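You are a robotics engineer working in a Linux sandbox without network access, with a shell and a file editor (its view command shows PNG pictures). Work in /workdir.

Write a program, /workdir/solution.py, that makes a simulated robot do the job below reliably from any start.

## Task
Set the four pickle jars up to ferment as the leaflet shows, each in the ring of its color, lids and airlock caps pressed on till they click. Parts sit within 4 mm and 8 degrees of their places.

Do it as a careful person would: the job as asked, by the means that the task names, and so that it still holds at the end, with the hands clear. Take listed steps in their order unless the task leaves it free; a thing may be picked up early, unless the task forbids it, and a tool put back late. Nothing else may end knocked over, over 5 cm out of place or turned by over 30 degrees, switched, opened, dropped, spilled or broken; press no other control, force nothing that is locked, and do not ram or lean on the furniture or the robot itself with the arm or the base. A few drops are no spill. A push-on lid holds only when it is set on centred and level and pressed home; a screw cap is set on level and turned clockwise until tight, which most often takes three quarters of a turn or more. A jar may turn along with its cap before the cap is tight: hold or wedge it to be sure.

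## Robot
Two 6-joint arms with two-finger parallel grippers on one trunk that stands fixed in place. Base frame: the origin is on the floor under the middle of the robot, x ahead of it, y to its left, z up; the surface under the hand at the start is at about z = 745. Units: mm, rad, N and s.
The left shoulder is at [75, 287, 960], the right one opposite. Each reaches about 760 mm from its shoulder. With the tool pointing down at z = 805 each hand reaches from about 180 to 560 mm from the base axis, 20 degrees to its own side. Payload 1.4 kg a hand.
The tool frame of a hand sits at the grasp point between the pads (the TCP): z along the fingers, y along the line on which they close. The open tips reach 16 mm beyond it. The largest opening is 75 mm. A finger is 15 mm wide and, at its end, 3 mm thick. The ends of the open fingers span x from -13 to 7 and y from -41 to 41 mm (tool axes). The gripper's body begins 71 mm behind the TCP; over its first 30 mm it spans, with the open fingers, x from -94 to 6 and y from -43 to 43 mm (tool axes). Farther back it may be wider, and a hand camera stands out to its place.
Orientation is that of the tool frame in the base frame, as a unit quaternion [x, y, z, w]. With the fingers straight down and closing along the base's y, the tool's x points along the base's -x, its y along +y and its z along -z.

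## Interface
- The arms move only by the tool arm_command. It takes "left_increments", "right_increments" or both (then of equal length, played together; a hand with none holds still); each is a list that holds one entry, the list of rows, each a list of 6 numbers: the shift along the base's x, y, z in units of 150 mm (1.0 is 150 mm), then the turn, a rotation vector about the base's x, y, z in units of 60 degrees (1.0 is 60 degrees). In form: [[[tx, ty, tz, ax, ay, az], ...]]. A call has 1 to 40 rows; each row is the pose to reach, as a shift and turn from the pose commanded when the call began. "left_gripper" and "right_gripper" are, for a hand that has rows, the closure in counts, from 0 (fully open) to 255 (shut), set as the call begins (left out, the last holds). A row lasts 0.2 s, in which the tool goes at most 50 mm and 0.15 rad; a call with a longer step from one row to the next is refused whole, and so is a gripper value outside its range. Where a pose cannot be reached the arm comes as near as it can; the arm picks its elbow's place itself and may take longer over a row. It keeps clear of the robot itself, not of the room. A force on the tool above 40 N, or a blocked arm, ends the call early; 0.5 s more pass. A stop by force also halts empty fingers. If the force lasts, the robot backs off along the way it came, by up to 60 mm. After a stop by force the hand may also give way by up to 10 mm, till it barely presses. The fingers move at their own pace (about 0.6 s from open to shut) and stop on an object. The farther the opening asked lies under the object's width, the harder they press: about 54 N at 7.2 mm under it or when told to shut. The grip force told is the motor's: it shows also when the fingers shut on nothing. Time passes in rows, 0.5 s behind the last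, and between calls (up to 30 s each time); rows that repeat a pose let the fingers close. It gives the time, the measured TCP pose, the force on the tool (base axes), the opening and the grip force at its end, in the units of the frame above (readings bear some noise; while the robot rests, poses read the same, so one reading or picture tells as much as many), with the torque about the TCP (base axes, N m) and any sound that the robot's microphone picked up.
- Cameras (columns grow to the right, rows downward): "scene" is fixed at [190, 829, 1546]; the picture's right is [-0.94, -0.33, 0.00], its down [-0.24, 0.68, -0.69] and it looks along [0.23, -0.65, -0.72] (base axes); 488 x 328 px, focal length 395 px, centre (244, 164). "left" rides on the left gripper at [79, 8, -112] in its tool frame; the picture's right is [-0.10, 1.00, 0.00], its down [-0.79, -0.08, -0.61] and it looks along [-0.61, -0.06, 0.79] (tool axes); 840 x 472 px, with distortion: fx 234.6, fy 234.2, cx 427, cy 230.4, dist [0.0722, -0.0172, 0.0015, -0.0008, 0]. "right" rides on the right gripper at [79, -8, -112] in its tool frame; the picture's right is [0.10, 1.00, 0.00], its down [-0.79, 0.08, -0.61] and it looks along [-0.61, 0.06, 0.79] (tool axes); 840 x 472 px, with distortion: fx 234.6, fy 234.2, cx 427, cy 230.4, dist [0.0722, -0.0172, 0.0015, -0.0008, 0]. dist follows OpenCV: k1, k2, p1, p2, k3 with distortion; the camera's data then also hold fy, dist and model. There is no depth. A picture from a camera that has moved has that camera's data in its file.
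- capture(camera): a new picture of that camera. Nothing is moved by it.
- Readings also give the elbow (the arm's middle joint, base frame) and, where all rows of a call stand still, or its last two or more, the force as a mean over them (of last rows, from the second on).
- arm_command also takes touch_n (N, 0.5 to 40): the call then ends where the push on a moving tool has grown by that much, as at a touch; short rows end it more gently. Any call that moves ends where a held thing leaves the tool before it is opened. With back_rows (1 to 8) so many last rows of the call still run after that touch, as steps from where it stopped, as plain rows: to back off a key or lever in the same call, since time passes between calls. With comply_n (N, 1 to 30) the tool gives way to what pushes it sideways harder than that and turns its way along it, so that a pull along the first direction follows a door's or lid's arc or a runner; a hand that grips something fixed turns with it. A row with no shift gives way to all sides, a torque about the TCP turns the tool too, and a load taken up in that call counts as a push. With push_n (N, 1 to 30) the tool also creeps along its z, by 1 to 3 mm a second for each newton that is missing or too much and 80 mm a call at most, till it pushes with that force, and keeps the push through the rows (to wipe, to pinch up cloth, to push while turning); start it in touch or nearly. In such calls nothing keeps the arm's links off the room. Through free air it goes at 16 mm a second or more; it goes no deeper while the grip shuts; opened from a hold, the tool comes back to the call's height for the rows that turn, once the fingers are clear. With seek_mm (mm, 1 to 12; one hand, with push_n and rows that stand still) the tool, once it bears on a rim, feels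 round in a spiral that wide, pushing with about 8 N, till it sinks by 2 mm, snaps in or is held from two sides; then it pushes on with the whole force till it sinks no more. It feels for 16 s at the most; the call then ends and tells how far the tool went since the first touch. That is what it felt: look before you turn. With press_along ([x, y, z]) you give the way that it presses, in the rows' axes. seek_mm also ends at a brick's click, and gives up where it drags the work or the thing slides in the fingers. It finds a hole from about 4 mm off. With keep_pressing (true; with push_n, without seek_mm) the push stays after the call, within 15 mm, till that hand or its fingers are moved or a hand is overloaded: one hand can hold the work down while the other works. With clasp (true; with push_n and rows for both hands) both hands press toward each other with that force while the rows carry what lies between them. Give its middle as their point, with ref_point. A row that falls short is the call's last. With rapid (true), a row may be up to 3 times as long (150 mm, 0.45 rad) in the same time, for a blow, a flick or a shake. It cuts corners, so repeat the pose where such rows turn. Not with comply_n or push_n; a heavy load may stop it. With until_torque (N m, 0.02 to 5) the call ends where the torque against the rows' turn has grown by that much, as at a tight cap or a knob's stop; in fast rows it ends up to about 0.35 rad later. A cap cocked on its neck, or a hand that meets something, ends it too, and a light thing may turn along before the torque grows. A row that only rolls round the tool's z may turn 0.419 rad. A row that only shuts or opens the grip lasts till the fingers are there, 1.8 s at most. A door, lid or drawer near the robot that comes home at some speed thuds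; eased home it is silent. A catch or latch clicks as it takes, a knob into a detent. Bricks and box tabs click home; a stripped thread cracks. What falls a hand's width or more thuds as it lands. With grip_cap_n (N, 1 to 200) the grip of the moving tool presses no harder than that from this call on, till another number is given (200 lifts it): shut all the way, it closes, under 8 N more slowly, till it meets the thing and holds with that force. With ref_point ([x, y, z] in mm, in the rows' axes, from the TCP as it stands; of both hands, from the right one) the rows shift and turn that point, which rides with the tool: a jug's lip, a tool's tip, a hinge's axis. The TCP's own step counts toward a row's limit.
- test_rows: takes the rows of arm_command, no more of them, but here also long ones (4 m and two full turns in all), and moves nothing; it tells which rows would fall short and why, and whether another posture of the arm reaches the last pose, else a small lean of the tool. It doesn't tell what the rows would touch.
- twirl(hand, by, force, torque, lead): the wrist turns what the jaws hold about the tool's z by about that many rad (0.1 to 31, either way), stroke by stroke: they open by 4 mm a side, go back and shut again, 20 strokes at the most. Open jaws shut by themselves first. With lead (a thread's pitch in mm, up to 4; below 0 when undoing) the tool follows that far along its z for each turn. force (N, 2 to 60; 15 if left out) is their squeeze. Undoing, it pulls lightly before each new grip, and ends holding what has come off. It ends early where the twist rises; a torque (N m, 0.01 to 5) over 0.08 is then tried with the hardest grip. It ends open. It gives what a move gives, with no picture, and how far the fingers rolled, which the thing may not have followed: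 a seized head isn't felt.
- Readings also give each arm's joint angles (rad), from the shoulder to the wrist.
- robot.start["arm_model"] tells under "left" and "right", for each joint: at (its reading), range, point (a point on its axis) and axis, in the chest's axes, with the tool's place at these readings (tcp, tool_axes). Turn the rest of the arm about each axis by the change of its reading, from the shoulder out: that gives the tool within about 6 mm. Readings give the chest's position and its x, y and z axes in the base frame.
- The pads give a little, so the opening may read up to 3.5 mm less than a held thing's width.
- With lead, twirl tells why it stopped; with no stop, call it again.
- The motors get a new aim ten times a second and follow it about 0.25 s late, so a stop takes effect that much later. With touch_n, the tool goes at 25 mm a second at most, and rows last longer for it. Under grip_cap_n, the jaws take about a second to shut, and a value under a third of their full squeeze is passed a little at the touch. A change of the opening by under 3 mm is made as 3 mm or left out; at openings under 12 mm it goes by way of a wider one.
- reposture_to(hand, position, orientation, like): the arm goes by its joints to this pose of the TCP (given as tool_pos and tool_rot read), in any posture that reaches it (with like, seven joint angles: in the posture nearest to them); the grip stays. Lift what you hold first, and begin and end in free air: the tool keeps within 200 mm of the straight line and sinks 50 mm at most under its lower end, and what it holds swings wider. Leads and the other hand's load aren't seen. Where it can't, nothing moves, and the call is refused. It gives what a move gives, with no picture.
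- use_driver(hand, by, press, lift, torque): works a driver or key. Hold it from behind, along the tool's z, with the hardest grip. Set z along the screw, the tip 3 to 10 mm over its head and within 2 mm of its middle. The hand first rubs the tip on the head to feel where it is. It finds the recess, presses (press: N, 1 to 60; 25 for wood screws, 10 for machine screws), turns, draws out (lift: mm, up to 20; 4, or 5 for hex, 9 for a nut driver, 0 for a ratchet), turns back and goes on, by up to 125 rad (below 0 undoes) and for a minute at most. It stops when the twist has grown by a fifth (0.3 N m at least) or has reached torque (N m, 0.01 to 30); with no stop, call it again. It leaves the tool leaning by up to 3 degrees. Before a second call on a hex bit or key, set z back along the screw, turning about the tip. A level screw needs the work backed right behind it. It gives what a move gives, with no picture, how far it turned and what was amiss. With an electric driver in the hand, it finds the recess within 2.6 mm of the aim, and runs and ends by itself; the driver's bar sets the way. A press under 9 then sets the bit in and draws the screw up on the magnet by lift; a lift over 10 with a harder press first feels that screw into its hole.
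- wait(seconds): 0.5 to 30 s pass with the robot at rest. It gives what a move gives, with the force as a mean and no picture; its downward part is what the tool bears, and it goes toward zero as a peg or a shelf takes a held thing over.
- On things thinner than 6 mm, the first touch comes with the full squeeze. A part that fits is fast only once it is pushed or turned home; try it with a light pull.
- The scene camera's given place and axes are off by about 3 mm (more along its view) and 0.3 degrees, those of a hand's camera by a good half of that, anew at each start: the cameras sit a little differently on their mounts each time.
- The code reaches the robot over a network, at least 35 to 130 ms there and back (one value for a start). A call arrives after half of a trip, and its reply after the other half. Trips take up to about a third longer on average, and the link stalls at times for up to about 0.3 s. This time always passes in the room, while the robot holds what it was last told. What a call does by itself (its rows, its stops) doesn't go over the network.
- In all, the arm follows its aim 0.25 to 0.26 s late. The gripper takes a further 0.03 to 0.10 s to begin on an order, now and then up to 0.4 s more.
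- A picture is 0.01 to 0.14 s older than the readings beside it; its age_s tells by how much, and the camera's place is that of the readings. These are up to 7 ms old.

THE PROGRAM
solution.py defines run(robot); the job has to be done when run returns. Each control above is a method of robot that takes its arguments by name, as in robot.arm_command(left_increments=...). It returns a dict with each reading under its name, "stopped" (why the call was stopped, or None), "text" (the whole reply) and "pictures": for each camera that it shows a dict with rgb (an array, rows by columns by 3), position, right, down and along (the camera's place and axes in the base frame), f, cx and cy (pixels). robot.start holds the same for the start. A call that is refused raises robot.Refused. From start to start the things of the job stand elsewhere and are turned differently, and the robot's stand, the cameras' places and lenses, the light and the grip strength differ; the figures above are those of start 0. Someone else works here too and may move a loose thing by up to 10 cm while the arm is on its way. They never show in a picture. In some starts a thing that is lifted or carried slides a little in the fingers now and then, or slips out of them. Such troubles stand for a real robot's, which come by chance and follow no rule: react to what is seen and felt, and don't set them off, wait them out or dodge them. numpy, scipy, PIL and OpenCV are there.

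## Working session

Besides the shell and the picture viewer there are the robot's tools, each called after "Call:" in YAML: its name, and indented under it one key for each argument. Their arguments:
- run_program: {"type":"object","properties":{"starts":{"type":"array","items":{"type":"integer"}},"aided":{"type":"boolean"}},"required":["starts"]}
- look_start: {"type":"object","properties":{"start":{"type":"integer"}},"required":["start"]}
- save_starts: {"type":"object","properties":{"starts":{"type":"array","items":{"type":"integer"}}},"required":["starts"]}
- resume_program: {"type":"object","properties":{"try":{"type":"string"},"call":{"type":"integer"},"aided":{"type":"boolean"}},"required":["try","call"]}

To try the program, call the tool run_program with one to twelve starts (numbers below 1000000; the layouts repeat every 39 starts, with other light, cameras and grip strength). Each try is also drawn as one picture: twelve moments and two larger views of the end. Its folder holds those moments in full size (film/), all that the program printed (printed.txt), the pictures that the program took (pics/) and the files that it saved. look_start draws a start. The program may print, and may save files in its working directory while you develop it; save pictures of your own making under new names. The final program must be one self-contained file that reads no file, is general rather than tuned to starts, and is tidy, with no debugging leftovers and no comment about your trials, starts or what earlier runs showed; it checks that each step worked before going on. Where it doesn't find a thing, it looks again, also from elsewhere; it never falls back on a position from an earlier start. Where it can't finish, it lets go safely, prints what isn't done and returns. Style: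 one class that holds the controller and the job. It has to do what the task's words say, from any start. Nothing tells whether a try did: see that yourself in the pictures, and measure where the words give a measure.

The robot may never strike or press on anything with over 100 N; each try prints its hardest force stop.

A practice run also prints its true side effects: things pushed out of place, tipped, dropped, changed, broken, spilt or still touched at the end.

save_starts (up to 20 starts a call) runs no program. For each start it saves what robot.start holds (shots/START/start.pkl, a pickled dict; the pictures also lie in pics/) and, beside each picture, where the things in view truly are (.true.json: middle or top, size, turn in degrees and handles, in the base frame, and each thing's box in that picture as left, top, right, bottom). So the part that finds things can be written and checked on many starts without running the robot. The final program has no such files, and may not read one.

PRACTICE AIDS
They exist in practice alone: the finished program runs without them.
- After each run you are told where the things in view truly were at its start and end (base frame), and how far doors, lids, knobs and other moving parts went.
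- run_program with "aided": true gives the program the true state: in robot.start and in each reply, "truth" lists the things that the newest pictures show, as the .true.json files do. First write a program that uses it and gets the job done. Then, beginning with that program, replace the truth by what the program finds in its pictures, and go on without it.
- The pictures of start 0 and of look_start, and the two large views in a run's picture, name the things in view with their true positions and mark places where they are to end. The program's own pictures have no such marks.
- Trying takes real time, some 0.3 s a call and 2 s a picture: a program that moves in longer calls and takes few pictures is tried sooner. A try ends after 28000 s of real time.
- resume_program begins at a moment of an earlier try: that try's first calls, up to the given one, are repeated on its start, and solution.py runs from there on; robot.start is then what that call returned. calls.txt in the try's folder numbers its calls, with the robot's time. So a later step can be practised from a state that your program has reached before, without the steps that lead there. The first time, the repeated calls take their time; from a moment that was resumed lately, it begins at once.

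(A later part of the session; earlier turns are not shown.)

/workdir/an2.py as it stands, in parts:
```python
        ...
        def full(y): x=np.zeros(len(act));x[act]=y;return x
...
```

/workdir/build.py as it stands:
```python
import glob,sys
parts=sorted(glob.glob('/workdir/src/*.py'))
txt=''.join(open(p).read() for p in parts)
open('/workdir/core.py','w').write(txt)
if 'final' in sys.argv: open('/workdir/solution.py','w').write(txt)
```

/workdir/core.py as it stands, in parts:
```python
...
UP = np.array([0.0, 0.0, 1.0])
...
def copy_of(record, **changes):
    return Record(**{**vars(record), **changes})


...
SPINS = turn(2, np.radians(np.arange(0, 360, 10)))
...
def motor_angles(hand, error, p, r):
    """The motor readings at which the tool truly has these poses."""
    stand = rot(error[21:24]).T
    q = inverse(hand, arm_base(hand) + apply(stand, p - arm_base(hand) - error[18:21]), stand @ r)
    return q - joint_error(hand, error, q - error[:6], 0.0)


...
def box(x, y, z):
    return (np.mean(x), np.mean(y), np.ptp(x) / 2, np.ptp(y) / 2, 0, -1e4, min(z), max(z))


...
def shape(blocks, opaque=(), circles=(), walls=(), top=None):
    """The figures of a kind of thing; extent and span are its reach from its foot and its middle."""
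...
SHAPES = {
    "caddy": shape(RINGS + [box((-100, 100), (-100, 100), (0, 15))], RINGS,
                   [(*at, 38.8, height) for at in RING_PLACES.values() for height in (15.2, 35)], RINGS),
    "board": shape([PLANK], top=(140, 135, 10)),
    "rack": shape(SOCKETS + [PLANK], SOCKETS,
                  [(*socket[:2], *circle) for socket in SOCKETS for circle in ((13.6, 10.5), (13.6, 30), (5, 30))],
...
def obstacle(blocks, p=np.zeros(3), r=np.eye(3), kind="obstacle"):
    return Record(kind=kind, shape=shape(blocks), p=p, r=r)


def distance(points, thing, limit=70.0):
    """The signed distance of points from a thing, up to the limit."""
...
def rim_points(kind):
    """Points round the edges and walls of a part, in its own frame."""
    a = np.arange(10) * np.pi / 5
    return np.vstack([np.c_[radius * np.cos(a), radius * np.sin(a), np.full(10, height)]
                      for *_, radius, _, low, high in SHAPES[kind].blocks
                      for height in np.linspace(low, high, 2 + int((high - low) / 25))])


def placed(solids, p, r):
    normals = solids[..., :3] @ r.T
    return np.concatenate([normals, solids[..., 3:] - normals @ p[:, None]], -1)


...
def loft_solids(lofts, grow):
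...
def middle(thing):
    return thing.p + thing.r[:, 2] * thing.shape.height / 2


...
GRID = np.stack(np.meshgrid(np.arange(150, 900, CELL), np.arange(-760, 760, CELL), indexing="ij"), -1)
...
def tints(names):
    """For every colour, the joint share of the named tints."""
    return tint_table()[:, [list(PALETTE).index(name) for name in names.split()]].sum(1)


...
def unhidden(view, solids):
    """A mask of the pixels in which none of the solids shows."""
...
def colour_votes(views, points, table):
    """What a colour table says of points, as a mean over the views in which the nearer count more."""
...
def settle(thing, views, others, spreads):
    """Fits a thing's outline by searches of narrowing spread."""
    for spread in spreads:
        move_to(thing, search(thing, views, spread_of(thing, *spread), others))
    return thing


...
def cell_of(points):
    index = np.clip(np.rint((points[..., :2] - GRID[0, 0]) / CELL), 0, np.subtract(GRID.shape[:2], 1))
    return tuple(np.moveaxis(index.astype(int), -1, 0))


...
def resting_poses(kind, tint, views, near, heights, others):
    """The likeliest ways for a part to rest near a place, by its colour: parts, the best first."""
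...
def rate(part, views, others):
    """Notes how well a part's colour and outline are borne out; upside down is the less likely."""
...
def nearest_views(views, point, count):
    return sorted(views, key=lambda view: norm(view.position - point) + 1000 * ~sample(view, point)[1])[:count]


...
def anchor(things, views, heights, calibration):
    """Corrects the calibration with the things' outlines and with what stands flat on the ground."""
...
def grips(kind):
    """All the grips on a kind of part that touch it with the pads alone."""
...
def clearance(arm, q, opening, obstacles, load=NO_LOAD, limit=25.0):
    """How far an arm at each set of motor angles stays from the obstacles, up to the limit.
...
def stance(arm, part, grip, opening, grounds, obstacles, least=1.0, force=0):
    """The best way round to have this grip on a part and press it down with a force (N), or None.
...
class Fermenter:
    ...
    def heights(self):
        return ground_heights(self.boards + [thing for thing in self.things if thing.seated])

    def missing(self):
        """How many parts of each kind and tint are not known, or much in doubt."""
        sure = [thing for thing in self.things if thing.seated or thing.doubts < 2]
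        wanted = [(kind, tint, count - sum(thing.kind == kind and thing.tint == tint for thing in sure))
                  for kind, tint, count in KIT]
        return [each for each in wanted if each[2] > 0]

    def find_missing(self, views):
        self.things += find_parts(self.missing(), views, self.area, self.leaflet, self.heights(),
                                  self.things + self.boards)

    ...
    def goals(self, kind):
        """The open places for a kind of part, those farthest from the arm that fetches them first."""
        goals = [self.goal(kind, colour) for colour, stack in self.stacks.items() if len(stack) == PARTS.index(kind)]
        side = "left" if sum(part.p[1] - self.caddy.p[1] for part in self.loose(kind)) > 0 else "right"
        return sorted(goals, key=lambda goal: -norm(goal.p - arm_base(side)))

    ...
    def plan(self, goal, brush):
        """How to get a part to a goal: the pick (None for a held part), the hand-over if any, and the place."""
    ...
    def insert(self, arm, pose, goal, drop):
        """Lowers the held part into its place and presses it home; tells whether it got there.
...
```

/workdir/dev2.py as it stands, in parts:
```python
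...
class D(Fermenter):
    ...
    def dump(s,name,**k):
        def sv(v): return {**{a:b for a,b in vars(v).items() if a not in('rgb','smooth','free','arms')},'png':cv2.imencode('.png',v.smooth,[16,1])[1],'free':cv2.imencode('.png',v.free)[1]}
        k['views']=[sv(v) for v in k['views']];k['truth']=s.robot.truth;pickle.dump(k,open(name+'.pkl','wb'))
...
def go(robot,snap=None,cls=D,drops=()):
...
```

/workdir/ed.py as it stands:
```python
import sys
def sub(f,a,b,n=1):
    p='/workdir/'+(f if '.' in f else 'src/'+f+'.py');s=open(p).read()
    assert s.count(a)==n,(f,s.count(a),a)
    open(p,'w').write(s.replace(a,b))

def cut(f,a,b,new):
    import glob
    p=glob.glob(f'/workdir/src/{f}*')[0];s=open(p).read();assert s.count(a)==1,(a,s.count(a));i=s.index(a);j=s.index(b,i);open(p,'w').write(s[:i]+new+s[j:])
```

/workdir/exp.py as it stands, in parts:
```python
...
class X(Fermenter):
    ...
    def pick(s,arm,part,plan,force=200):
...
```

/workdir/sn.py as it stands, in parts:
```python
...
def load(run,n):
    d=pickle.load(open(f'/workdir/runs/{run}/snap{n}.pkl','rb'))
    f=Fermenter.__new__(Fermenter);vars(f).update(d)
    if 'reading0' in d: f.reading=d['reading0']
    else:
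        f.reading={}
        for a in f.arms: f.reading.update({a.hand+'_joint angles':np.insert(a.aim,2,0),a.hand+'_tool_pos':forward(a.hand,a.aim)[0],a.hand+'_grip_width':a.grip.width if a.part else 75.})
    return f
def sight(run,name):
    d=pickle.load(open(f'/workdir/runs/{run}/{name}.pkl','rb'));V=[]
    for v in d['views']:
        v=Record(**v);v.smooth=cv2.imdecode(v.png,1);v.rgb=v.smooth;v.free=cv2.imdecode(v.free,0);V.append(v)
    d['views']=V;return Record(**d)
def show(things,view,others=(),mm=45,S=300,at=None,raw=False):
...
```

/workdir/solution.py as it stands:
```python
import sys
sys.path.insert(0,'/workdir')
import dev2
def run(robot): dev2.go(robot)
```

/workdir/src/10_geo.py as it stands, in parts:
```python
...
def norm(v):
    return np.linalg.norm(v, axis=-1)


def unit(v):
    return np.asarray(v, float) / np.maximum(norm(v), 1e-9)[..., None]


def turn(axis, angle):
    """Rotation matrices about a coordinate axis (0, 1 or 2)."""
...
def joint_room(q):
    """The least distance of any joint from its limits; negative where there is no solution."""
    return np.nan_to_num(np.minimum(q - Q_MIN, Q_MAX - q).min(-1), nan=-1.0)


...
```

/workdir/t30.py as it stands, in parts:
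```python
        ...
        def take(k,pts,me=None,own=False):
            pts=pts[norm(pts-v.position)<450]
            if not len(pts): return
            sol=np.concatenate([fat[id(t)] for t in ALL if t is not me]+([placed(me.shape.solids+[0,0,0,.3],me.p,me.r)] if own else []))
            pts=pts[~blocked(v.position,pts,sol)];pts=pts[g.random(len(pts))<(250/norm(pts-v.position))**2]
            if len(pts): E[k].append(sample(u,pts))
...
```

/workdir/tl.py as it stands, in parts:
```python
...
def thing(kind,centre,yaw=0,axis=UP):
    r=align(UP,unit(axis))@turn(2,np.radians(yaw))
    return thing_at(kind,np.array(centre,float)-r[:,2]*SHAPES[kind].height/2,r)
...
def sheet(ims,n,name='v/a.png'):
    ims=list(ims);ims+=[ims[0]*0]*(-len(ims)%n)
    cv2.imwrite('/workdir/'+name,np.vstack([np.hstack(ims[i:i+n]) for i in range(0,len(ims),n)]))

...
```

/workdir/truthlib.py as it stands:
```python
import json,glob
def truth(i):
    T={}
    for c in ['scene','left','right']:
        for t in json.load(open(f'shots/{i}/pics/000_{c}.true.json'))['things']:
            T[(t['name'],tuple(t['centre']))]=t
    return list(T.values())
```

View /workdir/v/a.png

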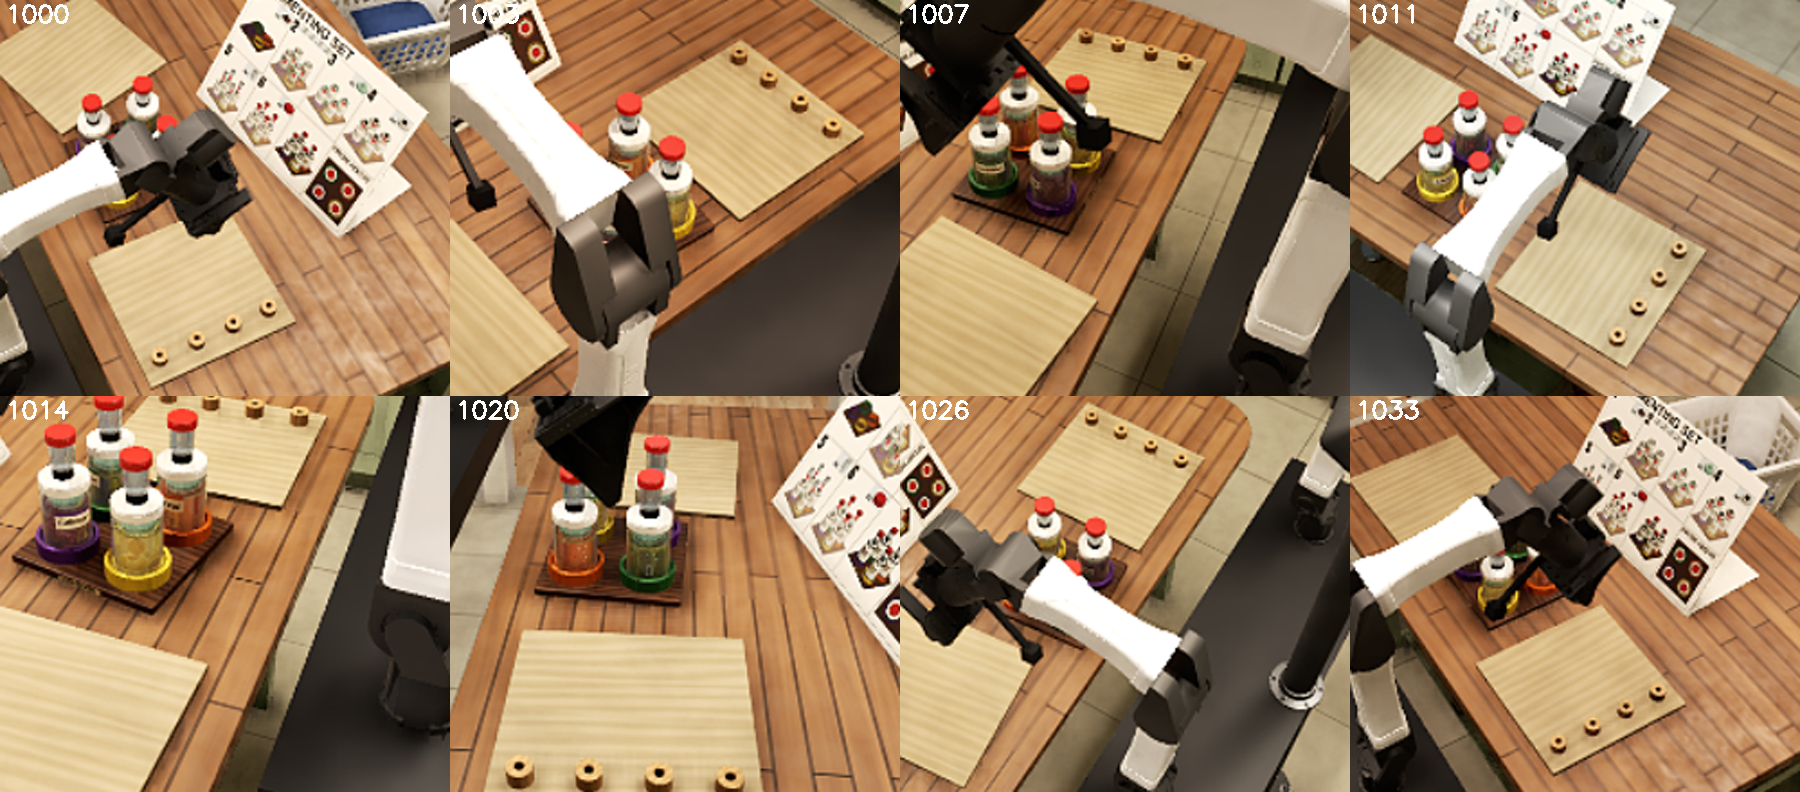

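```bash
cd /workdir && cat > t80.py <<'E'
from sn import *
class Refused(Exception): pass
run='039_start2007'
d=sight(run,'survey340');f=load(run,340)
V=d.views
p=np.array([703,238,775.]);U=nearest_views(V,p,9)
P=resting_poses('jar','green',U,p[:2],f.heights(),f.things+f.boards)
for x in P[:6]: print(middle(x),x.r[:,2],round(x.match,2))
for ax in ([-.15,1,0],[.15,-1,0]):
    part=thing('jar',p,axis=ax);part.tint='green'
    rate(settle(part,U,f.things,[(2.5, 2, 0.1), (1.2, 1.2, 0.04)]),U,f.things);print(middle(part),part.r[:,2],part.match,part.support,part.score)
    if ax[1]>0 or part.score>best.score: best=part
part=best
sheet([show([part],v,mm=90,S=280) for v in U[:8]],4);print([int(norm(v.position-p)) for v in U])
f.things.append(part);f.setbacks=0
for g in f.goals('jar'):
    t=time.time();pl=f.plan(g,True);print(pl and (pl.pick.arm.hand,pl.pick.r[:,2],pl.meeting is not None),time.time()-t)
for arm in f.arms:
    print(arm.hand,[ (g.p.round(),round(s.gap,1)) for g in grips('jar') for s in [stance(arm,part,g,g.wide,f.grounds,[],0.5)] if s])
pickle.dump(part,open('/tmp/jar2007.pkl','wb'))
E
OMP_NUM_THREADS=1 python3 t80.py
```

```text
[702.48 256.74 775.  ] [-0.94 -0.34  0.  ] 0.41
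[701.98 252.36 775.  ] [-1.  0.  0.] 0.39
[685.64 253.01 792.9 ] [-0.85 -0.31  0.42] 0.39
[685.19 255.56 792.9 ] [-0.91  0.    0.42] 0.39
[690.13 250.78 792.9 ] [-0.69 -0.58  0.42] 0.39
[688.83 258.1  792.9 ] [-0.85  0.31  0.42] 0.38
[703.94 239.18 772.83] [-0.18  0.98  0.05] 0.2592616 0.46321030166913124 0.04231416527310611
[703.55 238.69 772.38] [ 0.12 -0.99  0.02] 0.3018926 0.5969437096145167 0.08964511104473376
[349, 391, 448, 472, 576, 675, 676, 694, 716]
None 0.741227388381958
left []
right []
```

View /workdir/v/a.png

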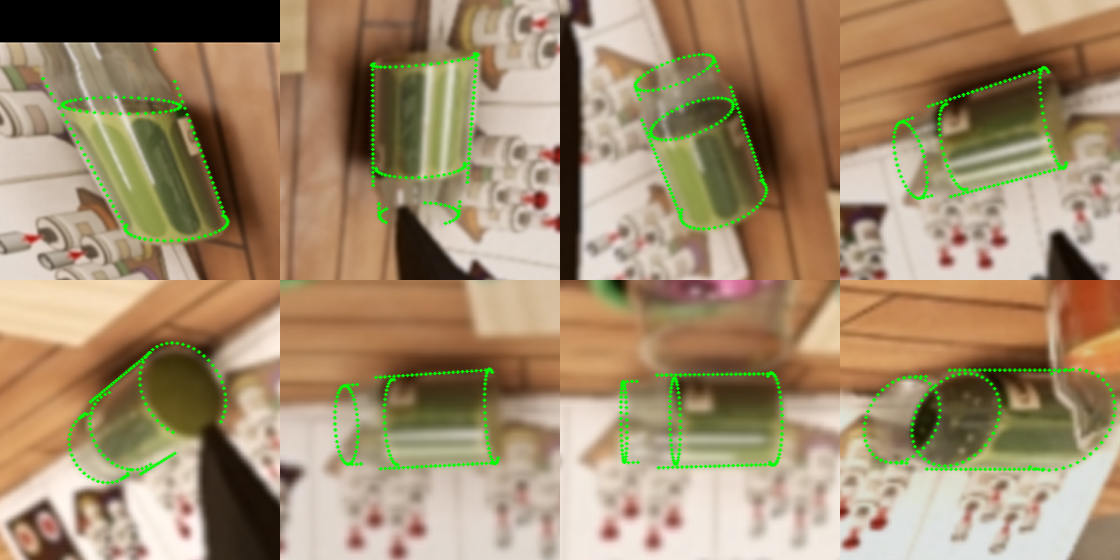

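```bash
cd /workdir && cat t59.py; cat > /tmp/e.py <<'E'
from ed import sub, cut
sub('50_find','box((-8, 200), (-225, 225), (-100, 320))','box((0, 200), (-225, 225), (-100, 320))')
sub('50_find','(local[..., 0] > -20) &','(local[..., 0] > 0) &')
sub('50_find','best.support < 0.45 and best.match > 0.4:','best.support < 0.45 and best.match > (0.22 if kind == "jar" else 0.4):')
sub('50_find','''    return best if best.score > 0.035''','''    return best if best.score > 0.035''')
sub('60_plan','(50, 4, 60, 0.6), (30, 6, 60, 1.2)]','(50, 4, 60, 0.6), (30, 6, 60, 1.2), (42, 11, 60, 2.5)]')
E
PYTHONPATH=. python3 /tmp/e.py && python3 build.py && cat > t81.py <<'E'
from sn import *
class Refused(Exception): pass
run='039_start2007'
for n in (197,340,414,485,556):
    d=sight(run,f'survey{n}');f=load(run,n)
    V=d.views
    yaw=np.arctan2(f.leaflet.r[1,1],f.leaflet.r[0,1])-np.pi/2
    local=(GRID-f.leaflet.p[:2])@turn(2,yaw)[:2,:2]
    f.area=f.area|((local[...,0]>-25)&(local[...,0]<=0)&(np.abs(local[...,1])<240))
    new=obstacle([box((0, 200), (-225, 225), (-100, 320))],f.leaflet.p,f.leaflet.r)
    f.fixtures=[new if x is f.leaflet else x for x in f.fixtures];f.leaflet=new
    t=time.time();n0=len(f.things);f.find_missing(V)
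    print(n,[(middle(p),p.r[:,2],round(p.match,2),round(p.support,2),round(p.strength,2)) for p in f.things[n0:]],'%.1fs'%(time.time()-t))
    f.setbacks=0
    for g in f.goals('jar'):
        if g.colour=='green':
            t=time.time();pl=f.plan(g,False);print('  plan',pl and (pl.pick.arm.hand,pl.pick.r[:,2],pl.pick.grip.p,pl.pick.gap,pl.meeting is not None,pl.place.arm.hand),'%.1fs'%(time.time()-t))
E
OMP_NUM_THREADS=1 python3 t81.py
```

```text
# detector regression over all first surveys
from sn import *
from truthlib import truth
import glob,core,os
def check(run,P,area):
    s=int(run.split('start')[1])%39;T=truth(s)[1:]
    A=np.array([t['centre'] for t in T]);M=np.array([middle(p) for p in P]);K=[t['name'].split()[-1] for t in T]
    D=norm(A[:,None]-M)+1000*np.array([[p.kind!=k for p in P] for k in K]);j=D.argmin(1);ok=D.min(1)<40
    z=A[:,0]+1j*A[:,1];w=M[j,0]+1j*M[j,1];c=np.polyfit(z[ok],w[ok],1);res=np.abs(np.polyval(c,z)-w)
    tl=[np.degrees(np.arccos(P[k].r[2,2])) for k in j]
    bad=[f"{k[:3]}({t['centre'][0]:.0f},{t['centre'][1]:.0f}):{r:.1f},{M[i,2]-t['centre'][2]:.0f},{a:.0f}/{t['tilt']}" for t,k,r,i,a in zip(T,K,res,j,tl) if r>2.5 or abs(a-t['tilt'])>6 or abs(M[i,2]-t['centre'][2])>3]
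    return 'n%d '%len(P)+' '.join(bad)+' | a '+' '.join('%d/%d'%(100*p.match,100*p.support) for p in P if p.kind=='airlock')+' min '+' '.join(k[0]+'%d'%(100*min([p.support for p in P if p.kind==k] or [0])) for k in PARTS)
def world(run):
    if run.startswith('019'):
        V,cal,cad,B,P,top,leaf=loadworld(run.split('start')[1]);return V,cad,B,top,leaf
    d=sight(run,'survey48');ns=sorted(int(p.split('snap')[1][:-4]) for p in glob.glob(f'runs/{run}/snap*.pkl'))
    for t in d.things+d.boards: t.shape=SHAPES[t.kind]
    return d.views,d.things[0],d.boards,d.area,load(run,[n for n in ns if n>=48][0]).fixtures[1]
RUNS=[r[5:] for r in sorted(glob.glob('runs/019_start*')+glob.glob('runs/02[789]_start*')+glob.glob('runs/0[3-9]?_start*')+['runs/024_start53','runs/024_start72']) if os.path.exists(r+'/survey48.pkl') or '019' in r]
if __name__=='__main__':
  runs=RUNS[int(sys.argv[1])::2] if sys.argv[1] in '01' else sys.argv[1:]
  for run in runs:
    V,cad,B,area,leaf=world(run);t=time.time()
    g={h:white_balance([v for v in V if v.hand==h]) for h in SIDE}
    V=[copy_of(v,smooth=cv2.transform(v.smooth,np.diag(g[v.hand]))) for v in V]
    P=find_parts(KIT,V,area,leaf,ground_heights([cad]+B),[cad]+B)
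    print(run,'%.0fs'%(time.time()-t),check(run,P,area),flush=True)
197 [] 24.4s
  plan None 0.0s
340 [] 14.7s
  plan None 0.0s
414 [(array([703.94, 238.85, 772.27]), array([ 0.12, -0.99,  0.01]), np.float32(0.31), np.float64(0.58), np.float32(0.18))] 8.0s
  plan None 0.9s
485 [] 13.7s
  plan None 0.0s
556 [] 22.1s
  plan None 0.0s
```

```bash
cd /workdir && sed -n 1,135p src/40_fit*; cat > t82.py <<'E'
from sn import *
import core
class Refused(Exception): pass
run='039_start2007'
_fp=core.fit_part;_rate=core.rate;LOG=[]
def rate2(p,*a):
    r=_rate(p,*a);LOG.append(copy_of(r));return r
core.rate=rate2
def fp(kind,tint,views,near,*a):
    LOG.clear();r=_fp(kind,tint,views,near,*a)
    print('  near',near,'fits',len(LOG),'ok' if r else None)
    if norm(near-[703,250])<60:
        for p in LOG[:5]+sorted(LOG[5:],key=lambda p:-p.score)[:2]: print('      ',middle(p),p.r[:,2],'%.2f %.2f %.3f'%(p.match,p.support,p.score))
    return r
core.fit_part=fp
for n in (197,340,485):
    d=sight(run,f'survey{n}');f=load(run,n)
    V=d.views
    yaw=np.arctan2(f.leaflet.r[1,1],f.leaflet.r[0,1])-np.pi/2
    local=(GRID-f.leaflet.p[:2])@turn(2,yaw)[:2,:2]
    f.area=f.area|((local[...,0]>-25)&(local[...,0]<=0)&(np.abs(local[...,1])<240))
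    print(n);f.find_missing(V)
E
OMP_NUM_THREADS=1 python3 t82.py
```

```text
# --------------------------------------------------------------------------- contour fitting
# A thing is a record with its kind, its foot p and its rotation r, whose z is its axis. A twist
# is a shift and a turn about the thing's middle.

SMALL = ("weight", "cap")
VIEW_SLACK = np.array([0.6] * 3 + [0.003] * 3)


def middle(thing):
    return thing.p + thing.r[:, 2] * thing.shape.height / 2


def twisted(thing, twist):
    centre, r = middle(thing), rot(twist[3:])
    return copy_of(thing, p=centre + twist[:3] + r @ (thing.p - centre), r=r @ thing.r)


def move_to(thing, pose):
    thing.p, thing.r = pose.p, pose.r


def outline(thing, eye):
    """Points on a thing's edges as seen from the eye, each with the step to its neighbour."""
    figure, eye = thing.shape, thing.r.T @ (eye - thing.p)
    points, steps = [], []
    for x, y, radius, height in figure.circles:
        count = int(12 + 1.2 * radius)
        a = np.arange(count) * 2 * np.pi / count
        points.append(np.c_[x + radius * np.cos(a), y + radius * np.sin(a), np.full(count, height)])
        steps.append(np.c_[-np.sin(a), np.cos(a), 0 * a] * 2 * np.pi * radius / count)
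    for x, y, _, _, radius, _, low, high in figure.walls:
        count = max(2, int((high - low) / 3))
        half = np.arccos(min(1, radius / np.hypot(eye[0] - x, eye[1] - y)))
        for a in np.arctan2(eye[1] - y, eye[0] - x) + np.array([-half, half]):
            heights = low + (high - low) * (np.arange(count) + 0.5) / count
            points.append(np.c_[np.tile([x + radius * np.cos(a), y + radius * np.sin(a)], (count, 1)), heights])
            steps.append(np.tile(UP * (high - low) / count, (count, 1)))
    for start, end in zip(figure.corners, np.roll(figure.corners, 1, 0)):
        points.append(np.linspace(start, end, 42)[1:-1])
        steps.append(np.tile((end - start) / 41, (40, 1)))
    points, steps = np.vstack(points), np.vstack(steps)
    shown = ~blocked(eye, points, figure.solids + [0, 0, 0, 0.2])
    return points[shown] @ thing.r.T + thing.p, steps[shown] @ thing.r.T


def edge_marks(thing, view, reach, solids):
    """The picture's edges within reach (mm) across the thing's outline, or None if out of view.

    For each outline point: how its place across the edge (px) changes with a twist, the offsets
    and strengths of the edges near it, and its weight.
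    """
    points, steps = outline(thing, view.position)
    pixels, depth = project(view, points)
    keep = (depth > 40) & ((pixels > 3) & (pixels < view.size - 4)).all(1)
    if keep.sum() >= 8:
        keep[keep] = ~blocked(view.position, points[keep], solids)
    if keep.sum() < 8:
        return None
    points, steps, pixels = points[keep], steps[keep], pixels[keep]
    slope = (project(view, points[:, None] + 0.1 * np.eye(3))[0] - pixels[:, None]) / 0.1
    along = apply(slope.transpose(0, 2, 1), steps)
    tangent = unit(along)
    normal = tangent[:, ::-1] * [1, -1]
    shift = apply(slope, normal)
    width = int(min(4 + reach * np.median(norm(shift)), 40))
    offsets = np.arange(-width - 1, width + 1.1, 0.5, dtype=np.float32)
    profile = np.float32(0)
    for side in (-1.3, 0, 1.3):
        grid = ((pixels + side * tangent)[:, None] + offsets[:, None] * normal[:, None]).astype(np.float32)
        profile = profile + cv2.remap(view.smooth, grid, None, cv2.INTER_LINEAR, borderMode=cv2.BORDER_REPLICATE)
    step = np.sqrt((profile[:, 3:] - profile[:, :-3])**2 @ np.ones(3, np.float32)) / 4.5
    left, mid, right = step[:, :-2], step[:, 1:-1], step[:, 2:]
    peak = np.where((mid > left) & (mid >= right), mid, 0)
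    where = offsets[2:-3] + 0.25 + 0.25 * (left - right) / np.minimum(left - 2 * mid + right, -1e-6)
    own, weight = np.ones_like(peak), np.minimum(norm(along) / 3, 1)
    spin = np.cross(points - middle(thing), shift)
    if thing.kind in PARTS:
        # Edges of a rare direction count more.
        rare = ((normal @ normal.T)**8 @ weight + 2)**-0.5
        weight = weight * rare * weight.sum() / (weight @ rare)
    if thing.kind in SMALL:
        # Its edges have its tint on one side, and its apparent size is too rough to tell its distance.
        tint = np.pad(tints(thing.tint)[colour_code(profile / 3)], ((0, 0), (2, 1)), "edge")
        own = np.minimum(0.2 + 1.3 * np.maximum(tint[:, :-8], tint[:, 8:]), 1)
        sight = unit(middle(thing) - view.position)
        shift = shift - np.outer(shift @ sight, sight)
    order = np.argsort(-peak * own, 1)[:, :int(2 + width / 2)]
    peak, where, own = (np.take_along_axis(each, order, 1) for each in (peak, where, own))
    level = 5 + 0.15 * peak[:, :1]
    return Record(slope=np.hstack([shift, spin]), where=where * (peak > 0), weight=weight, width=width,
                  strength=own * peak**2 / (peak**2 + level**2), pixels=pixels, view=view)


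def edge_support(marks, offsets, blur):
    """How well offsets (px, one row for each outline point) are backed by edges: 0 to 1."""
    best = 0
    for where, strength in zip(marks.where.T[..., None], marks.strength.T[..., None]):
        best = np.maximum(best, strength * np.exp((offsets - where)**2 * (-0.5 / blur**2)))
    return best


def search_twist(marks, spread, random):
    """The twist that puts most of the outline on edges, by a narrowing random search."""
    width = max(m.width for m in marks) + 4
    grid = np.arange(-width, width + 0.1, 0.5, dtype=np.float32)
    slope = np.float32(np.vstack([m.slope for m in marks]) @ spread)
    weight = np.float32(np.concatenate([m.weight for m in marks]))
    rows = np.arange(len(slope), dtype=np.int32)[:, None] * len(grid)
    size = spread.shape[1]
    best, cloud = np.zeros((1, size)), random.normal(size=(1200, size))
    for blur, keep, shrink in ((1.8, 30, 0.35), (1.3, 12, 0.15), (0.9, 6, 0.06), (0.9, 1, 0)):
        table = np.vstack([edge_support(m, grid[None], blur) for m in marks])
        cloud = np.vstack([best, cloud], dtype=np.float32)
        cell = np.clip(slope @ (2 * cloud.T) + (2 * width + 0.5), 0, len(grid) - 1).astype(np.int32)
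        score = weight @ table.take(rows + cell) / weight.sum() - 0.004 * np.sum(cloud**2, 1)
        best = cloud[np.argsort(-score)[:keep]]
        cloud = np.repeat(best, 480 // keep, 0) + shrink * random.normal(size=(480 // keep * keep, size))
    return spread @ best[0]


def camera_design(marks, thing):
    """How the outline's offsets change with a shift and a turn of the camera."""
    shift, spin = marks.slope[:, :3], marks.slope[:, 3:]
    return -np.hstack([shift, spin + np.cross(middle(thing) - marks.view.position, shift)])


def cover(thing, view, others):
    """The solids of the hands, and of those other things that may hide this one in a view."""
    sight, solids = middle(thing) - view.position, [view.hands]
    for other in others:
        offset = middle(other) - view.position
        aside = offset - sight * np.clip(offset @ sight / (sight @ sight), 0, 1)
        if other is not thing and norm(aside) < other.shape.span + thing.shape.span:
            solids.append(placed(other.shape.solids, other.p, other.r))
    return np.concatenate(solids)
197
  near [498. 168.] fits 41 None
  near [438. 200.] fits 41 None
  near [502. 208.] fits 55 None
  near [462. 232.] fits 41 None
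  near [ 270. -496.] fits 41 None
340
  near [458. 228.] fits 41 None
  near [494. 156.] fits 5 None
  near [510. 196.] fits 55 None
  near [470. 188.] fits 41 None
485
  near [462. 232.] fits 5 None
  near [506. 160.] fits 55 None
  near [510. 200.] fits 41 None
  near [474. 184.] fits 41 None
```

```bash
cd /workdir && cat > t83.py <<'E'
from sn import *
class Refused(Exception): pass
f=load('039_start2007',414);part=pickle.load(open('/tmp/jar2007.pkl','rb'));part.shape=SHAPES['jar']
new=obstacle([box((0, 200), (-225, 225), (-100, 320))],f.leaflet.p,f.leaflet.r)
f.fixtures=[new if x is f.leaflet else x for x in f.fixtures];f.leaflet=new
print('lowest',(rim_points('jar')@part.r.T+part.p)[:,2].min(), 'leaf dist',distance(rim_points('jar')@part.r.T+part.p,new).min())
arm=f.arms[0]
for dz in (0,2.6):
  part.p[2]+=dz;rows=[]
  for g in grips('jar'):
    if g.cost<2.5+1.5*abs(np.arccos(-g.r[2,2])-0.25)-0.8 and 0: continue
    p, r = part.p + part.r @ SPINS @ g.p, part.r @ SPINS @ g.r
    way = unit(UP - r[..., 1] * r[:, 2, 1:2])
    line = p + np.array([0, 20, 72])[:, None, None] * way
    q = motor_angles(arm.hand, arm.error, line, np.stack([r] * 3))
    room=joint_room(q)
    for k in np.flatnonzero((room[0]>0.03)&(r[:,2,2]<0.1)):
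        rows.append((clearance(arm,q[0,k:k+1],g.wide,f.grounds)[0],clearance(arm,q[0,k:k+1],g.wide,[new])[0],clearance(arm,q[0,k:k+1],g.wide,f.things)[0],*room[:,k],*r[k,:,2],r[k,2,1],*g.p))
  rows=np.array(rows);print(len(rows));print(rows[np.argsort(-rows[:,0])[:8]])
E
OMP_NUM_THREADS=1 python3 t83.py
```

```text
lowest 741.5783628829165 leaf dist -6.52171508412323
459
[[  2.2    1.65  25.     0.11   0.28   0.52   0.52   0.04  -0.85   0.52 -11.     0.    42.  ]
 [  2.2    1.65  25.     0.35   0.35   0.34   0.52   0.04  -0.85  -0.52  11.     0.    42.  ]
 [  1.63   1.19  25.     0.26   0.26   0.24   0.47   0.3   -0.83  -0.52  10.63   0.    44.85]
 [  1.5    0.95  25.     0.43   0.53   0.71   0.53  -0.22  -0.82   0.52 -10.63   0.    39.15]
 [  1.5    0.95  25.     0.42   0.42   0.41   0.53  -0.22  -0.82  -0.52  10.63   0.    39.15]
 [  1.16   0.66  25.     0.45   0.56   0.58   0.45  -0.67  -0.59   0.52  -7.78   0.    34.22]
 [  1.15   0.61  25.     0.51   0.61   0.64   0.51  -0.46  -0.73   0.52  -9.53   0.    36.5 ]
 [ -0.81  -1.84  25.     0.23   0.39   0.47   0.51  -0.46  -0.73  -0.52   9.53   0.    36.5 ]]
460
[[  4.81   2.99  25.     0.11   0.27   0.52   0.52   0.04  -0.85   0.52 -11.     0.    42.  ]
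 [  4.8    2.99  25.     0.35   0.35   0.34   0.52   0.04  -0.85  -0.52  11.     0.    42.  ]
 [  4.23   2.53  25.     0.26   0.26   0.24   0.47   0.3   -0.83  -0.52  10.63   0.    44.85]
 [  4.1    2.29  25.     0.43   0.53   0.71   0.53  -0.22  -0.82   0.52 -10.63   0.    39.15]
 [  4.1    2.29  25.     0.42   0.42   0.41   0.53  -0.22  -0.82  -0.52  10.63   0.    39.15]
 [  3.76   2.    25.     0.45   0.56   0.58   0.45  -0.67  -0.59   0.52  -7.78   0.    34.22]
 [  3.75   1.95  25.     0.51   0.61   0.64   0.51  -0.46  -0.73   0.52  -9.53   0.    36.5 ]
 [  1.79  -0.5   25.     0.23   0.39   0.47   0.51  -0.46  -0.73  -0.52   9.53   0.    36.5 ]]
```

```bash
cd /workdir && cat > /tmp/e.py <<'E'
from ed import sub, cut
sub('50_find','for _ in range(count + 4):','for _ in range(count + 8):')
sub('80_job','''"""The stance for taking a part; with brush, the hand may touch other loose parts."""''','''"""The stance for taking a part; with brush, the hand may touch loose parts and graze the rest."""''')
sub('80_job','pick = stance(arm, part, grip, grip.wide, self.grounds, near + self.fixtures)','pick = stance(arm, part, grip, grip.wide, self.grounds, near + self.fixtures, -1.0 if brush else 1.0)')
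sub('80_job','''        """How to get a part to a goal: the pick (None for a held part), the hand-over if any, and the place."""''','''        """How to get a part to a goal: the pick (None for a held part), the hand-over if any, and the place.

        The last resort is a pick with no place: the part then gets put down where it is easier to take.
        """''')
sub('80_job','''                return Record(pick=None if holder else pick, meeting=poses, place=place)
        return None''','''                return Record(pick=None if holder else pick, meeting=poses, place=place)
        return Record(pick=picks[0], meeting=None, place=None) if brush and picks and places and not holder else None''')
E
PYTHONPATH=. python3 /tmp/e.py && python3 build.py && sed -i 's/pl=f.plan(g,False)/pl=f.plan(g,False) or f.plan(g,True)/; s/pl.place.arm.hand)/pl.place and pl.place.arm.hand)/; s/(197,340,414,485,556)/eval(sys.argv[1])/' t81.py && (OMP_NUM_THREADS=1 python3 t81.py 197,340,414,485 > o1.txt & OMP_NUM_THREADS=1 python3 t81.py 556,630,698,766 > o2.txt; wait; cat o1.txt o2.txt)
```

```text
197 [] 40.2s
  plan None 0.0s
340 [] 15.5s
  plan None 0.0s
414 [(array([703.94, 238.85, 772.27]), array([ 0.12, -0.99,  0.01]), np.float32(0.31), np.float64(0.58), np.float32(0.18))] 8.7s
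  plan ('left', array([ 0.5 ,  0.05, -0.87]), array([11.,  0., 42.]), np.float64(0.43248736273466193), True, 'right') 2.1s
485 [] 15.4s
  plan None 0.0s
556 [] 23.6s
  plan None 0.0s
630 [] 21.7s
  plan None 0.0s
698 [(array([704.47, 239.29, 771.68]), array([ 0.1 , -0.99,  0.02]), np.float32(0.27), np.float64(0.62), np.float32(0.2))] 12.0s
  plan ('left', array([ 0.51,  0.03, -0.86]), array([11.,  0., 42.]), np.float64(0.010912498622815292), True, 'right') 2.0s
766 [] 22.6s
  plan None 0.0s
```

```bash
cd /workdir && sed -i 's/for n in (197,340,485)/for n in eval(sys.argv[1])/' t82.py && cat >> t82.py <<'E'
    paper = placed(loft_solids([np.array([(320, 0, 1, -210, 210), (0, 0, 1, -210, 210)])], 10), f.leaflet.p, f.leaflet.r)
    plain = [copy_of(view, free=view.free & unhidden(view, paper)) for view in V]
    for U in (plain,V):
        sh=[colour_votes(U, np.dstack([GRID, np.full(GRID.shape[:2],745.+h)]), tints('green')) for h in (28,50,62)];b=3.75
        S=f.area*np.max([ndimage.gaussian_filter(s,b)-0.7*ndimage.gaussian_filter(s,5*b) for s in sh],0)
        near=norm(GRID-[702,252])<40;far=norm(GRID-[506,176])>80
        print('   strength at jar',S[near].max().round(3),'elsewhere',S[far&~near].max().round(3),GRID[far&~near][S[far&~near].argmax()])
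E
(OMP_NUM_THREADS=1 python3 t82.py 340,485 > o1.txt & OMP_NUM_THREADS=1 python3 t82.py 556,197 > o2.txt; wait; cat o1.txt o2.txt)
```

```text
340
  near [458. 228.] fits 41 None
  near [494. 156.] fits 5 None
  near [510. 196.] fits 55 None
  near [470. 188.] fits 41 None
   strength at jar 0.02 elsewhere 0.139 [438. 220.]
   strength at jar 0.505 elsewhere 0.378 [662. 252.]
485
  near [462. 232.] fits 5 None
  near [506. 160.] fits 55 None
  near [510. 200.] fits 41 None
  near [474. 184.] fits 41 None
   strength at jar 0.023 elsewhere 0.135 [450. 236.]
   strength at jar 0.474 elsewhere 0.375 [662. 252.]
556
  near [454. 224.] fits 5 None
  near [490. 156.] fits 55 None
  near [514. 196.] fits 55 None
  near [462. 184.] fits 55 None
  near [530. 160.] fits 55 None
   strength at jar 0.011 elsewhere 0.136 [434. 212.]
   strength at jar 0.532 elsewhere 0.418 [662. 248.]
197
  near [498. 168.] fits 41 None
  near [438. 200.] fits 41 None
  near [502. 208.] fits 55 None
  near [462. 232.] fits 41 None
  near [ 270. -496.] fits 41 None
  near [470. 116.] fits 39 None
  near [534. 184.] fits 41 None
  near [458. 164.] fits 41 None
   strength at jar 0.023 elsewhere 0.146 [434. 212.]
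   strength at jar 0.495 elsewhere 0.398 [662. 252.]
```

```bash
cd /workdir && cat > /tmp/e.py <<'E'
from ed import sub, cut
sub('50_find','''def find_parts(wanted, views, area, leaflet, heights, known):
    """Up to the wanted number of parts of each kind and tint, in the area and apart from known things."""
    terrain, found = ndimage.grey_closing(ndimage.grey_opening(heights, 7), 7), []
    paper = placed(loft_solids([np.array([(320, 0, 1, -210, 210), (0, 0, 1, -210, 210)])], 10), leaflet.p, leaflet.r)
    plain = [copy_of(view, free=view.free & unhidden(view, paper)) for view in views]
''','''def without_leaflet(views, leaflet):
    """The views with the leaflet masked out, as its pictures have the colours of the parts."""
    paper = placed(loft_solids([np.array([(320, 0, 1, -210, 210), (0, 0, 1, -210, 210)])], 10), leaflet.p, leaflet.r)
    return [copy_of(view, free=view.free & unhidden(view, paper)) for view in views]


def find_parts(wanted, views, hints, area, heights, known):
    """Up to the wanted number of parts of each kind and tint, in the area and apart from known things.

    Their colours in the hints, which are the views with perhaps more masked out, tell where to look.
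    """
    terrain, found = ndimage.grey_closing(ndimage.grey_opening(heights, 7), 7), []
''')
sub('50_find','colour_votes(plain,','colour_votes(hints,')
sub('50_find','for _ in range(count + 8):','for _ in range(count + 4):')
sub('75_look','''        self.find_missing(views)
        anchor(''','''        self.find_missing(views, without_leaflet(views, self.leaflet))
        anchor(''')
sub('75_look','''    def find_missing(self, views):
        self.things += find_parts(self.missing(), views, self.area, self.leaflet, self.heights(),
                                  self.things + self.boards)''','''    def find_missing(self, views, hints):
        self.things += find_parts(self.missing(), views, hints, self.area, self.heights(), self.things + self.boards)''')
sub('75_look','''        self.find_missing(views)

''','''        for hints in (without_leaflet(views, self.leaflet), views):
            self.find_missing(views, hints)

''')
E
PYTHONPATH=. python3 /tmp/e.py && python3 build.py && sed -i 's/f.find_missing(V)/[f.find_missing(V,h) for h in (without_leaflet(V,f.leaflet),V)]/' t81.py && (OMP_NUM_THREADS=1 python3 t81.py 197,340,414,485 > o1.txt & OMP_NUM_THREADS=1 python3 t81.py 556,630,698,766 > o2.txt; wait; cat o1.txt o2.txt)
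```

```text
197 [(array([703.65, 238.98, 772.5 ]), array([ 0.12, -0.99,  0.01]), np.float32(0.29), np.float64(0.58), np.float32(0.5))] 33.2s
  plan ('left', array([ 0.5 ,  0.05, -0.87]), array([11.,  0., 42.]), np.float64(0.9105833513162054), True, 'right') 1.8s
340 [(array([703.41, 238.47, 772.85]), array([ 0.12, -0.99,  0.02]), np.float32(0.3), np.float64(0.58), np.float32(0.51))] 22.2s
  plan ('left', array([ 0.5 ,  0.04, -0.87]), array([11.,  0., 42.]), np.float64(1.2496666786209971), True, 'right') 1.0s
414 [(array([703.94, 238.85, 772.27]), array([ 0.12, -0.99,  0.01]), np.float32(0.31), np.float64(0.58), np.float32(0.18))] 8.8s
  plan ('left', array([ 0.5 ,  0.05, -0.87]), array([11.,  0., 42.]), np.float64(0.43248736273466193), True, 'right') 2.0s
485 [(array([703.61, 238.89, 771.91]), array([ 0.12, -0.99,  0.01]), np.float32(0.27), np.float64(0.58), np.float32(0.2))] 29.5s
  plan ('left', array([ 0.5 ,  0.05, -0.87]), array([11.,  0., 42.]), np.float64(0.6014818009232386), True, 'right') 2.3s
556 [(array([704.14, 239.13, 771.49]), array([ 0.12, -0.99,  0.  ]), np.float32(0.32), np.float64(0.59), np.float32(0.53))] 31.9s
  plan ('left', array([ 0.5 ,  0.06, -0.87]), array([11.,  0., 42.]), np.float64(-0.021011105350851267), True, 'right') 2.0s
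630 [(array([702.22, 239.59, 773.52]), array([ 0.09, -0.99,  0.05]), np.float32(0.32), np.float64(0.58), np.float32(0.49))] 30.8s
  plan ('left', array([ 0.5 , -0.  , -0.87]), array([11.,  0., 42.]), np.float64(1.9513631296657081), True, 'right') 1.1s
698 [(array([704.47, 239.29, 771.68]), array([ 0.1 , -0.99,  0.02]), np.float32(0.27), np.float64(0.62), np.float32(0.2))] 12.9s
  plan ('left', array([ 0.51,  0.03, -0.86]), array([11.,  0., 42.]), np.float64(0.010912498622815292), True, 'right') 2.0s
766 [] 43.4s
  plan None 0.0s
```

```bash
cd /workdir && cat > solution.py <<'E'
import sys
sys.path.insert(0,'/workdir')
import dev2
from core import *
class P(dev2.D):
    def run(f):
        yaw=np.arctan2(f.leaflet.r[1,1],f.leaflet.r[0,1])-np.pi/2
        local=(GRID-f.leaflet.p[:2])@turn(2,yaw)[:2,:2]
        f.area=f.area|((local[...,0]>-25)&(local[...,0]<=0)&(np.abs(local[...,1])<240))
        new=obstacle([box((0, 200), (-225, 225), (-100, 320))],f.leaflet.p,f.leaflet.r)
        f.fixtures=[new if x is f.leaflet else x for x in f.fixtures];f.leaflet=new
        super().run()
    def step(f,kind):
        if kind!='jar': raise KeyboardInterrupt
        super().step(kind)
def run(robot):
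    try: dev2.go(robot,('039_start2007',262),P)
    except KeyboardInterrupt: print('jars done')
E
```

```text
(no output)
```

Call:
resume_program:
  try: "039_start2007"
  call: 262
  aided: true

```text
start 2007: the program ran to its end; ended at 645 s after 130 calls; force stops 0; side effects: none; picture: runs/040_start2007/film.png
truly, at the start (base frame, mm): fermenting caddy middle [463.0, 120.0, 762.0], turned -83.0 degrees; cucumber pickle jar middle [583.0, 387.0, 804.0], turned -134.0 degrees; pickling weight middle [453.0, 412.0, 768.0], turned 117.0 degrees; airlock middle [627.0, -348.0, 775.0], turned 170.0 degrees; carrot pickle jar middle [479.0, 495.0, 804.0], turned -102.0 degrees; pickling weight middle [531.0, 289.0, 768.0], turned 179.0 degrees; airlock middle [516.0, -332.0, 775.0], turned 25.0 degrees; cabbage pickle jar middle [569.0, 499.0, 804.0], turned -82.0 degrees; pickling weight middle [353.0, 510.0, 768.0], turned 5.0 degrees; airlock middle [392.0, -237.0, 785.0], turned -63.0 degrees; lemon pickle jar middle [378.0, 328.0, 804.0], turned 14.0 degrees; pickling weight middle [348.0, 404.0, 768.0], turned 8.0 degrees; airlock middle [352.0, -354.0, 775.0], turned 24.0 degrees; fermenting lid middle [587.0, -98.0, 768.0], turned 25.0 degrees; airlock cap middle [331.0, -83.0, 761.0], turned -144.0 degrees; fermenting lid middle [560.0, -190.0, 768.0], turned -90.0 degrees
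truly, at the end (base frame, mm): fermenting caddy middle [464.0, 120.0, 762.0], turned -83.0 degrees; cucumber pickle jar middle [508.0, 176.0, 809.0], turned 146.0 degrees; pickling weight middle [453.0, 411.0, 768.0], turned 117.0 degrees; airlock middle [627.0, -348.0, 775.0], turned 170.0 degrees; carrot pickle jar middle [519.0, 76.0, 809.0], turned -159.0 degrees; pickling weight middle [530.0, 289.0, 768.0], turned 179.0 degrees; airlock middle [516.0, -332.0, 775.0], turned 25.0 degrees; cabbage pickle jar middle [409.0, 164.0, 809.0], turned -122.0 degrees; pickling weight middle [353.0, 510.0, 768.0], turned 5.0 degrees; airlock middle [392.0, -237.0, 785.0], turned -63.0 degrees; lemon pickle jar middle [419.0, 65.0, 809.0], turned -8.0 degrees; pickling weight middle [348.0, 404.0, 768.0], turned 8.0 degrees; airlock middle [352.0, -354.0, 775.0], turned 24.0 degrees; fermenting lid middle [587.0, -98.0, 768.0], turned 25.0 degrees; airlock cap middle [331.0, -83.0, 761.0], turned -144.0 degrees; fermenting lid middle [560.0, -190.0, 768.0], turned -90.0 degrees
Setback: no jar is to be seen within reach
jars done
```

```bash
cd /workdir && sed 's/ [lcwa]([^)]*)//g' runs/040_start2007/log.txt | cut -c1-200
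```

```text
!! Setback: no jar is to be seen within reach
262 SURVEY 
    sits 337 True [64] [-0.4  0.4  0.9] 0.9deg
    sits 337 True [56] [ 0.4 -0.4  0.7] 1.1deg
    sits 337 True [64] [-0.7  0.4  0.8] 1.0deg
WORLD 337 n 20 caddy [462.5 121.3 744.4] [0, 1, 1, 1] j(704,239,772;89|28/60)
337 FETCH jar left [703.5 238.9 772.3] tilt 89 lean -90 w60 h42 gap 0.8 t=513 cpu=42
    sight 341 [-1.8 -0.2 -0.1] 0.4deg [59] hv [2.1 0.7 0.5]
    sight 343 [-0.2 -0.3 -0. ] 0.1deg [59] hv [-1.3 -0.  -1.1]
    down miss [-0.7  0.8 -0.3] F [-15.6   0.7   1.9] trim [ 0.  -6.8 -4.   4.   0.9 -4. ] [-1  1 -1  1  1 -1]
    lift 348 [0. 0. 0.] 0.0deg [54] 54 1
    width 58.5 grip [-21.1  -5.   -1.1]
350 TAKE jar right [255.9 -43.  991.2] tilt 53 lean 53 w60 h61 gap 0.0 t=572 cpu=43
    sight 355 [2.7 1.8 0.3] 1.0deg [57] hv [ 1.2 -0.4  0.8]
    sight 358 [-0.  -0.1 -0.1] 0.1deg [57] hv [-0.6  0.4 -0. ]
    down miss [ 0.1 -0.7 -1.4] F [ 3.2 -1.5  3.6] trim [ 2.3 -3.9  1.5 -1.5  3.1  5. ] [ 1  1  1 -1  1  1]
    width 58.9 grip [-0.1 -1.5 -1.4]
363 DELIVER jar green right lean 53 drop 0 gap 6.2
    load 371 [-2.8  1.2 -0.5] 0.9deg goal [ 1.1 -1.2  0.6] off [-10.8  -1.   37. ] tilt 1.1 (57, 52, 60) ERR [-1.1 -0.9  0.5] hv [-0.6  0.4 -0. ]
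    load 374 [-1.  -0.4  0. ] 2.7deg goal [-1.6  1.2  0.1] off [-1.2 -6.6 20.9] tilt 2.0 (63, 53, 62) ERR [-0.8 -0.4  0.4] hv [-3.1 -4.  -7.1]
    load 377 [-0.8  0.5 -0.4] 0.7deg goal [-1.   0.   0.1] off [-1.7 -1.4 22.8] tilt 1.1 (60, 51, 62) ERR [-1.5 -0.   0.3] hv [-1.5 -0.8 -4.7]
    load 380 [ 0.2 -0.1 -0.3] 0.4deg goal [-0.3  0.1  0.2] off [-2.4 -2.6 21.1] tilt 1.3 (60, 53, 62) ERR [-0.1 -0.1 -0.4] hv [-2.2 -1.3 -6.5]
    load 383 [ 0.1 -0.8  0.5] 0.9deg goal [ 0.5 -0.3 -0. ] off [ 0.5 -0.6 29.6] tilt 0.8 (56, 52, 63) ERR [-0.7 -0.7  0.1] hv [ 0.8 -0.7  1. ]
      push0 z+13.1 F [ 1.4 -1.3  0.7] xy [-0.2 -0.3] tilt 0.7
      push0 z+1.6 F [4.2 3.9 3. ] xy [0.5 0.8] tilt 0.9
      push4 z+1.1 F [4.  6.7 2.2] xy [2.3 0.2] tilt 0.9
    pressed True
    sits 392 True [49] [ 1.5 -0.   1.7] 0.7deg
!! jars done
```

```bash
cd /workdir && cat > t84.py <<'E'
from sn import *
class Refused(Exception): pass
f=load('039_start2007',340);f.setbacks=0;rs=np.random.default_rng(int(sys.argv[1]));kind=sys.argv[2]
new=obstacle([box((0, 200), (-225, 225), (-100, 320))],f.leaflet.p,f.leaflet.r)
f.fixtures=[new if x is f.leaflet else x for x in f.fixtures];f.leaflet=new
H=f.heights();res=[]
while len(res)<60:
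    c=np.r_[rs.uniform([270,-100],[820,700]),0];a=rs.uniform(0,2*np.pi)
    part=thing('jar',c,axis=[np.cos(a),np.sin(a),0]);part.tint='green';E=rim_points('jar')@part.r.T+part.p
    part.p[2]+=(H[cell_of(E)]-E[:,2]).max();E=rim_points('jar')@part.r.T+part.p
    if part.p[2]>786 or not f.area[cell_of(c)] or min(distance(E,t).min() for t in f.things+f.fixtures)<0: continue
    f.things.append(part);g=f.goals('jar')[0];pl=f.plan(g,False) or f.plan(g,True);f.things.pop()
    res.append((*c[:2],a,0 if not pl else 1 if not pl.place else 2 if pl.meeting else 3))
pickle.dump((res,f.area,H,f.things),open(f'/tmp/mc{sys.argv[1]}.pkl','wb'))
E
(OMP_NUM_THREADS=1 python3 t84.py 0 jar & OMP_NUM_THREADS=1 python3 t84.py 1 jar; wait); cat > t85.py <<'E'
from sn import *
R=[]
for k in (0,1):
    r,area,H,T=pickle.load(open(f'/tmp/mc{k}.pkl','rb'));R+=r
im=cv2.cvtColor(cv2.resize(np.uint8(area*120+(H-745)*3).clip(0,255),None,fx=4,fy=4,interpolation=0),cv2.COLOR_GRAY2BGR)
P=lambda x,y:(int(y+760),int(x-150))
for t in T[1:]: cv2.circle(im,P(*middle(t)[:2]),int(t.shape.radius),(200,200,200),1)
for x,y,a,k in R:
    d=30*np.array([np.cos(a),np.sin(a)]);cv2.arrowedLine(im,P(x-d[0],y-d[1]),P(x+d[0],y+d[1]),[(0,0,255),(0,160,255),(255,160,0),(0,255,0)][k],2,tipLength=.2)
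cv2.imwrite('v/a.png',im[:,560:]);print(np.bincount([r[3] for r in R]))
E
python3 t85.py
```

```text
[17  0 45 58]
```

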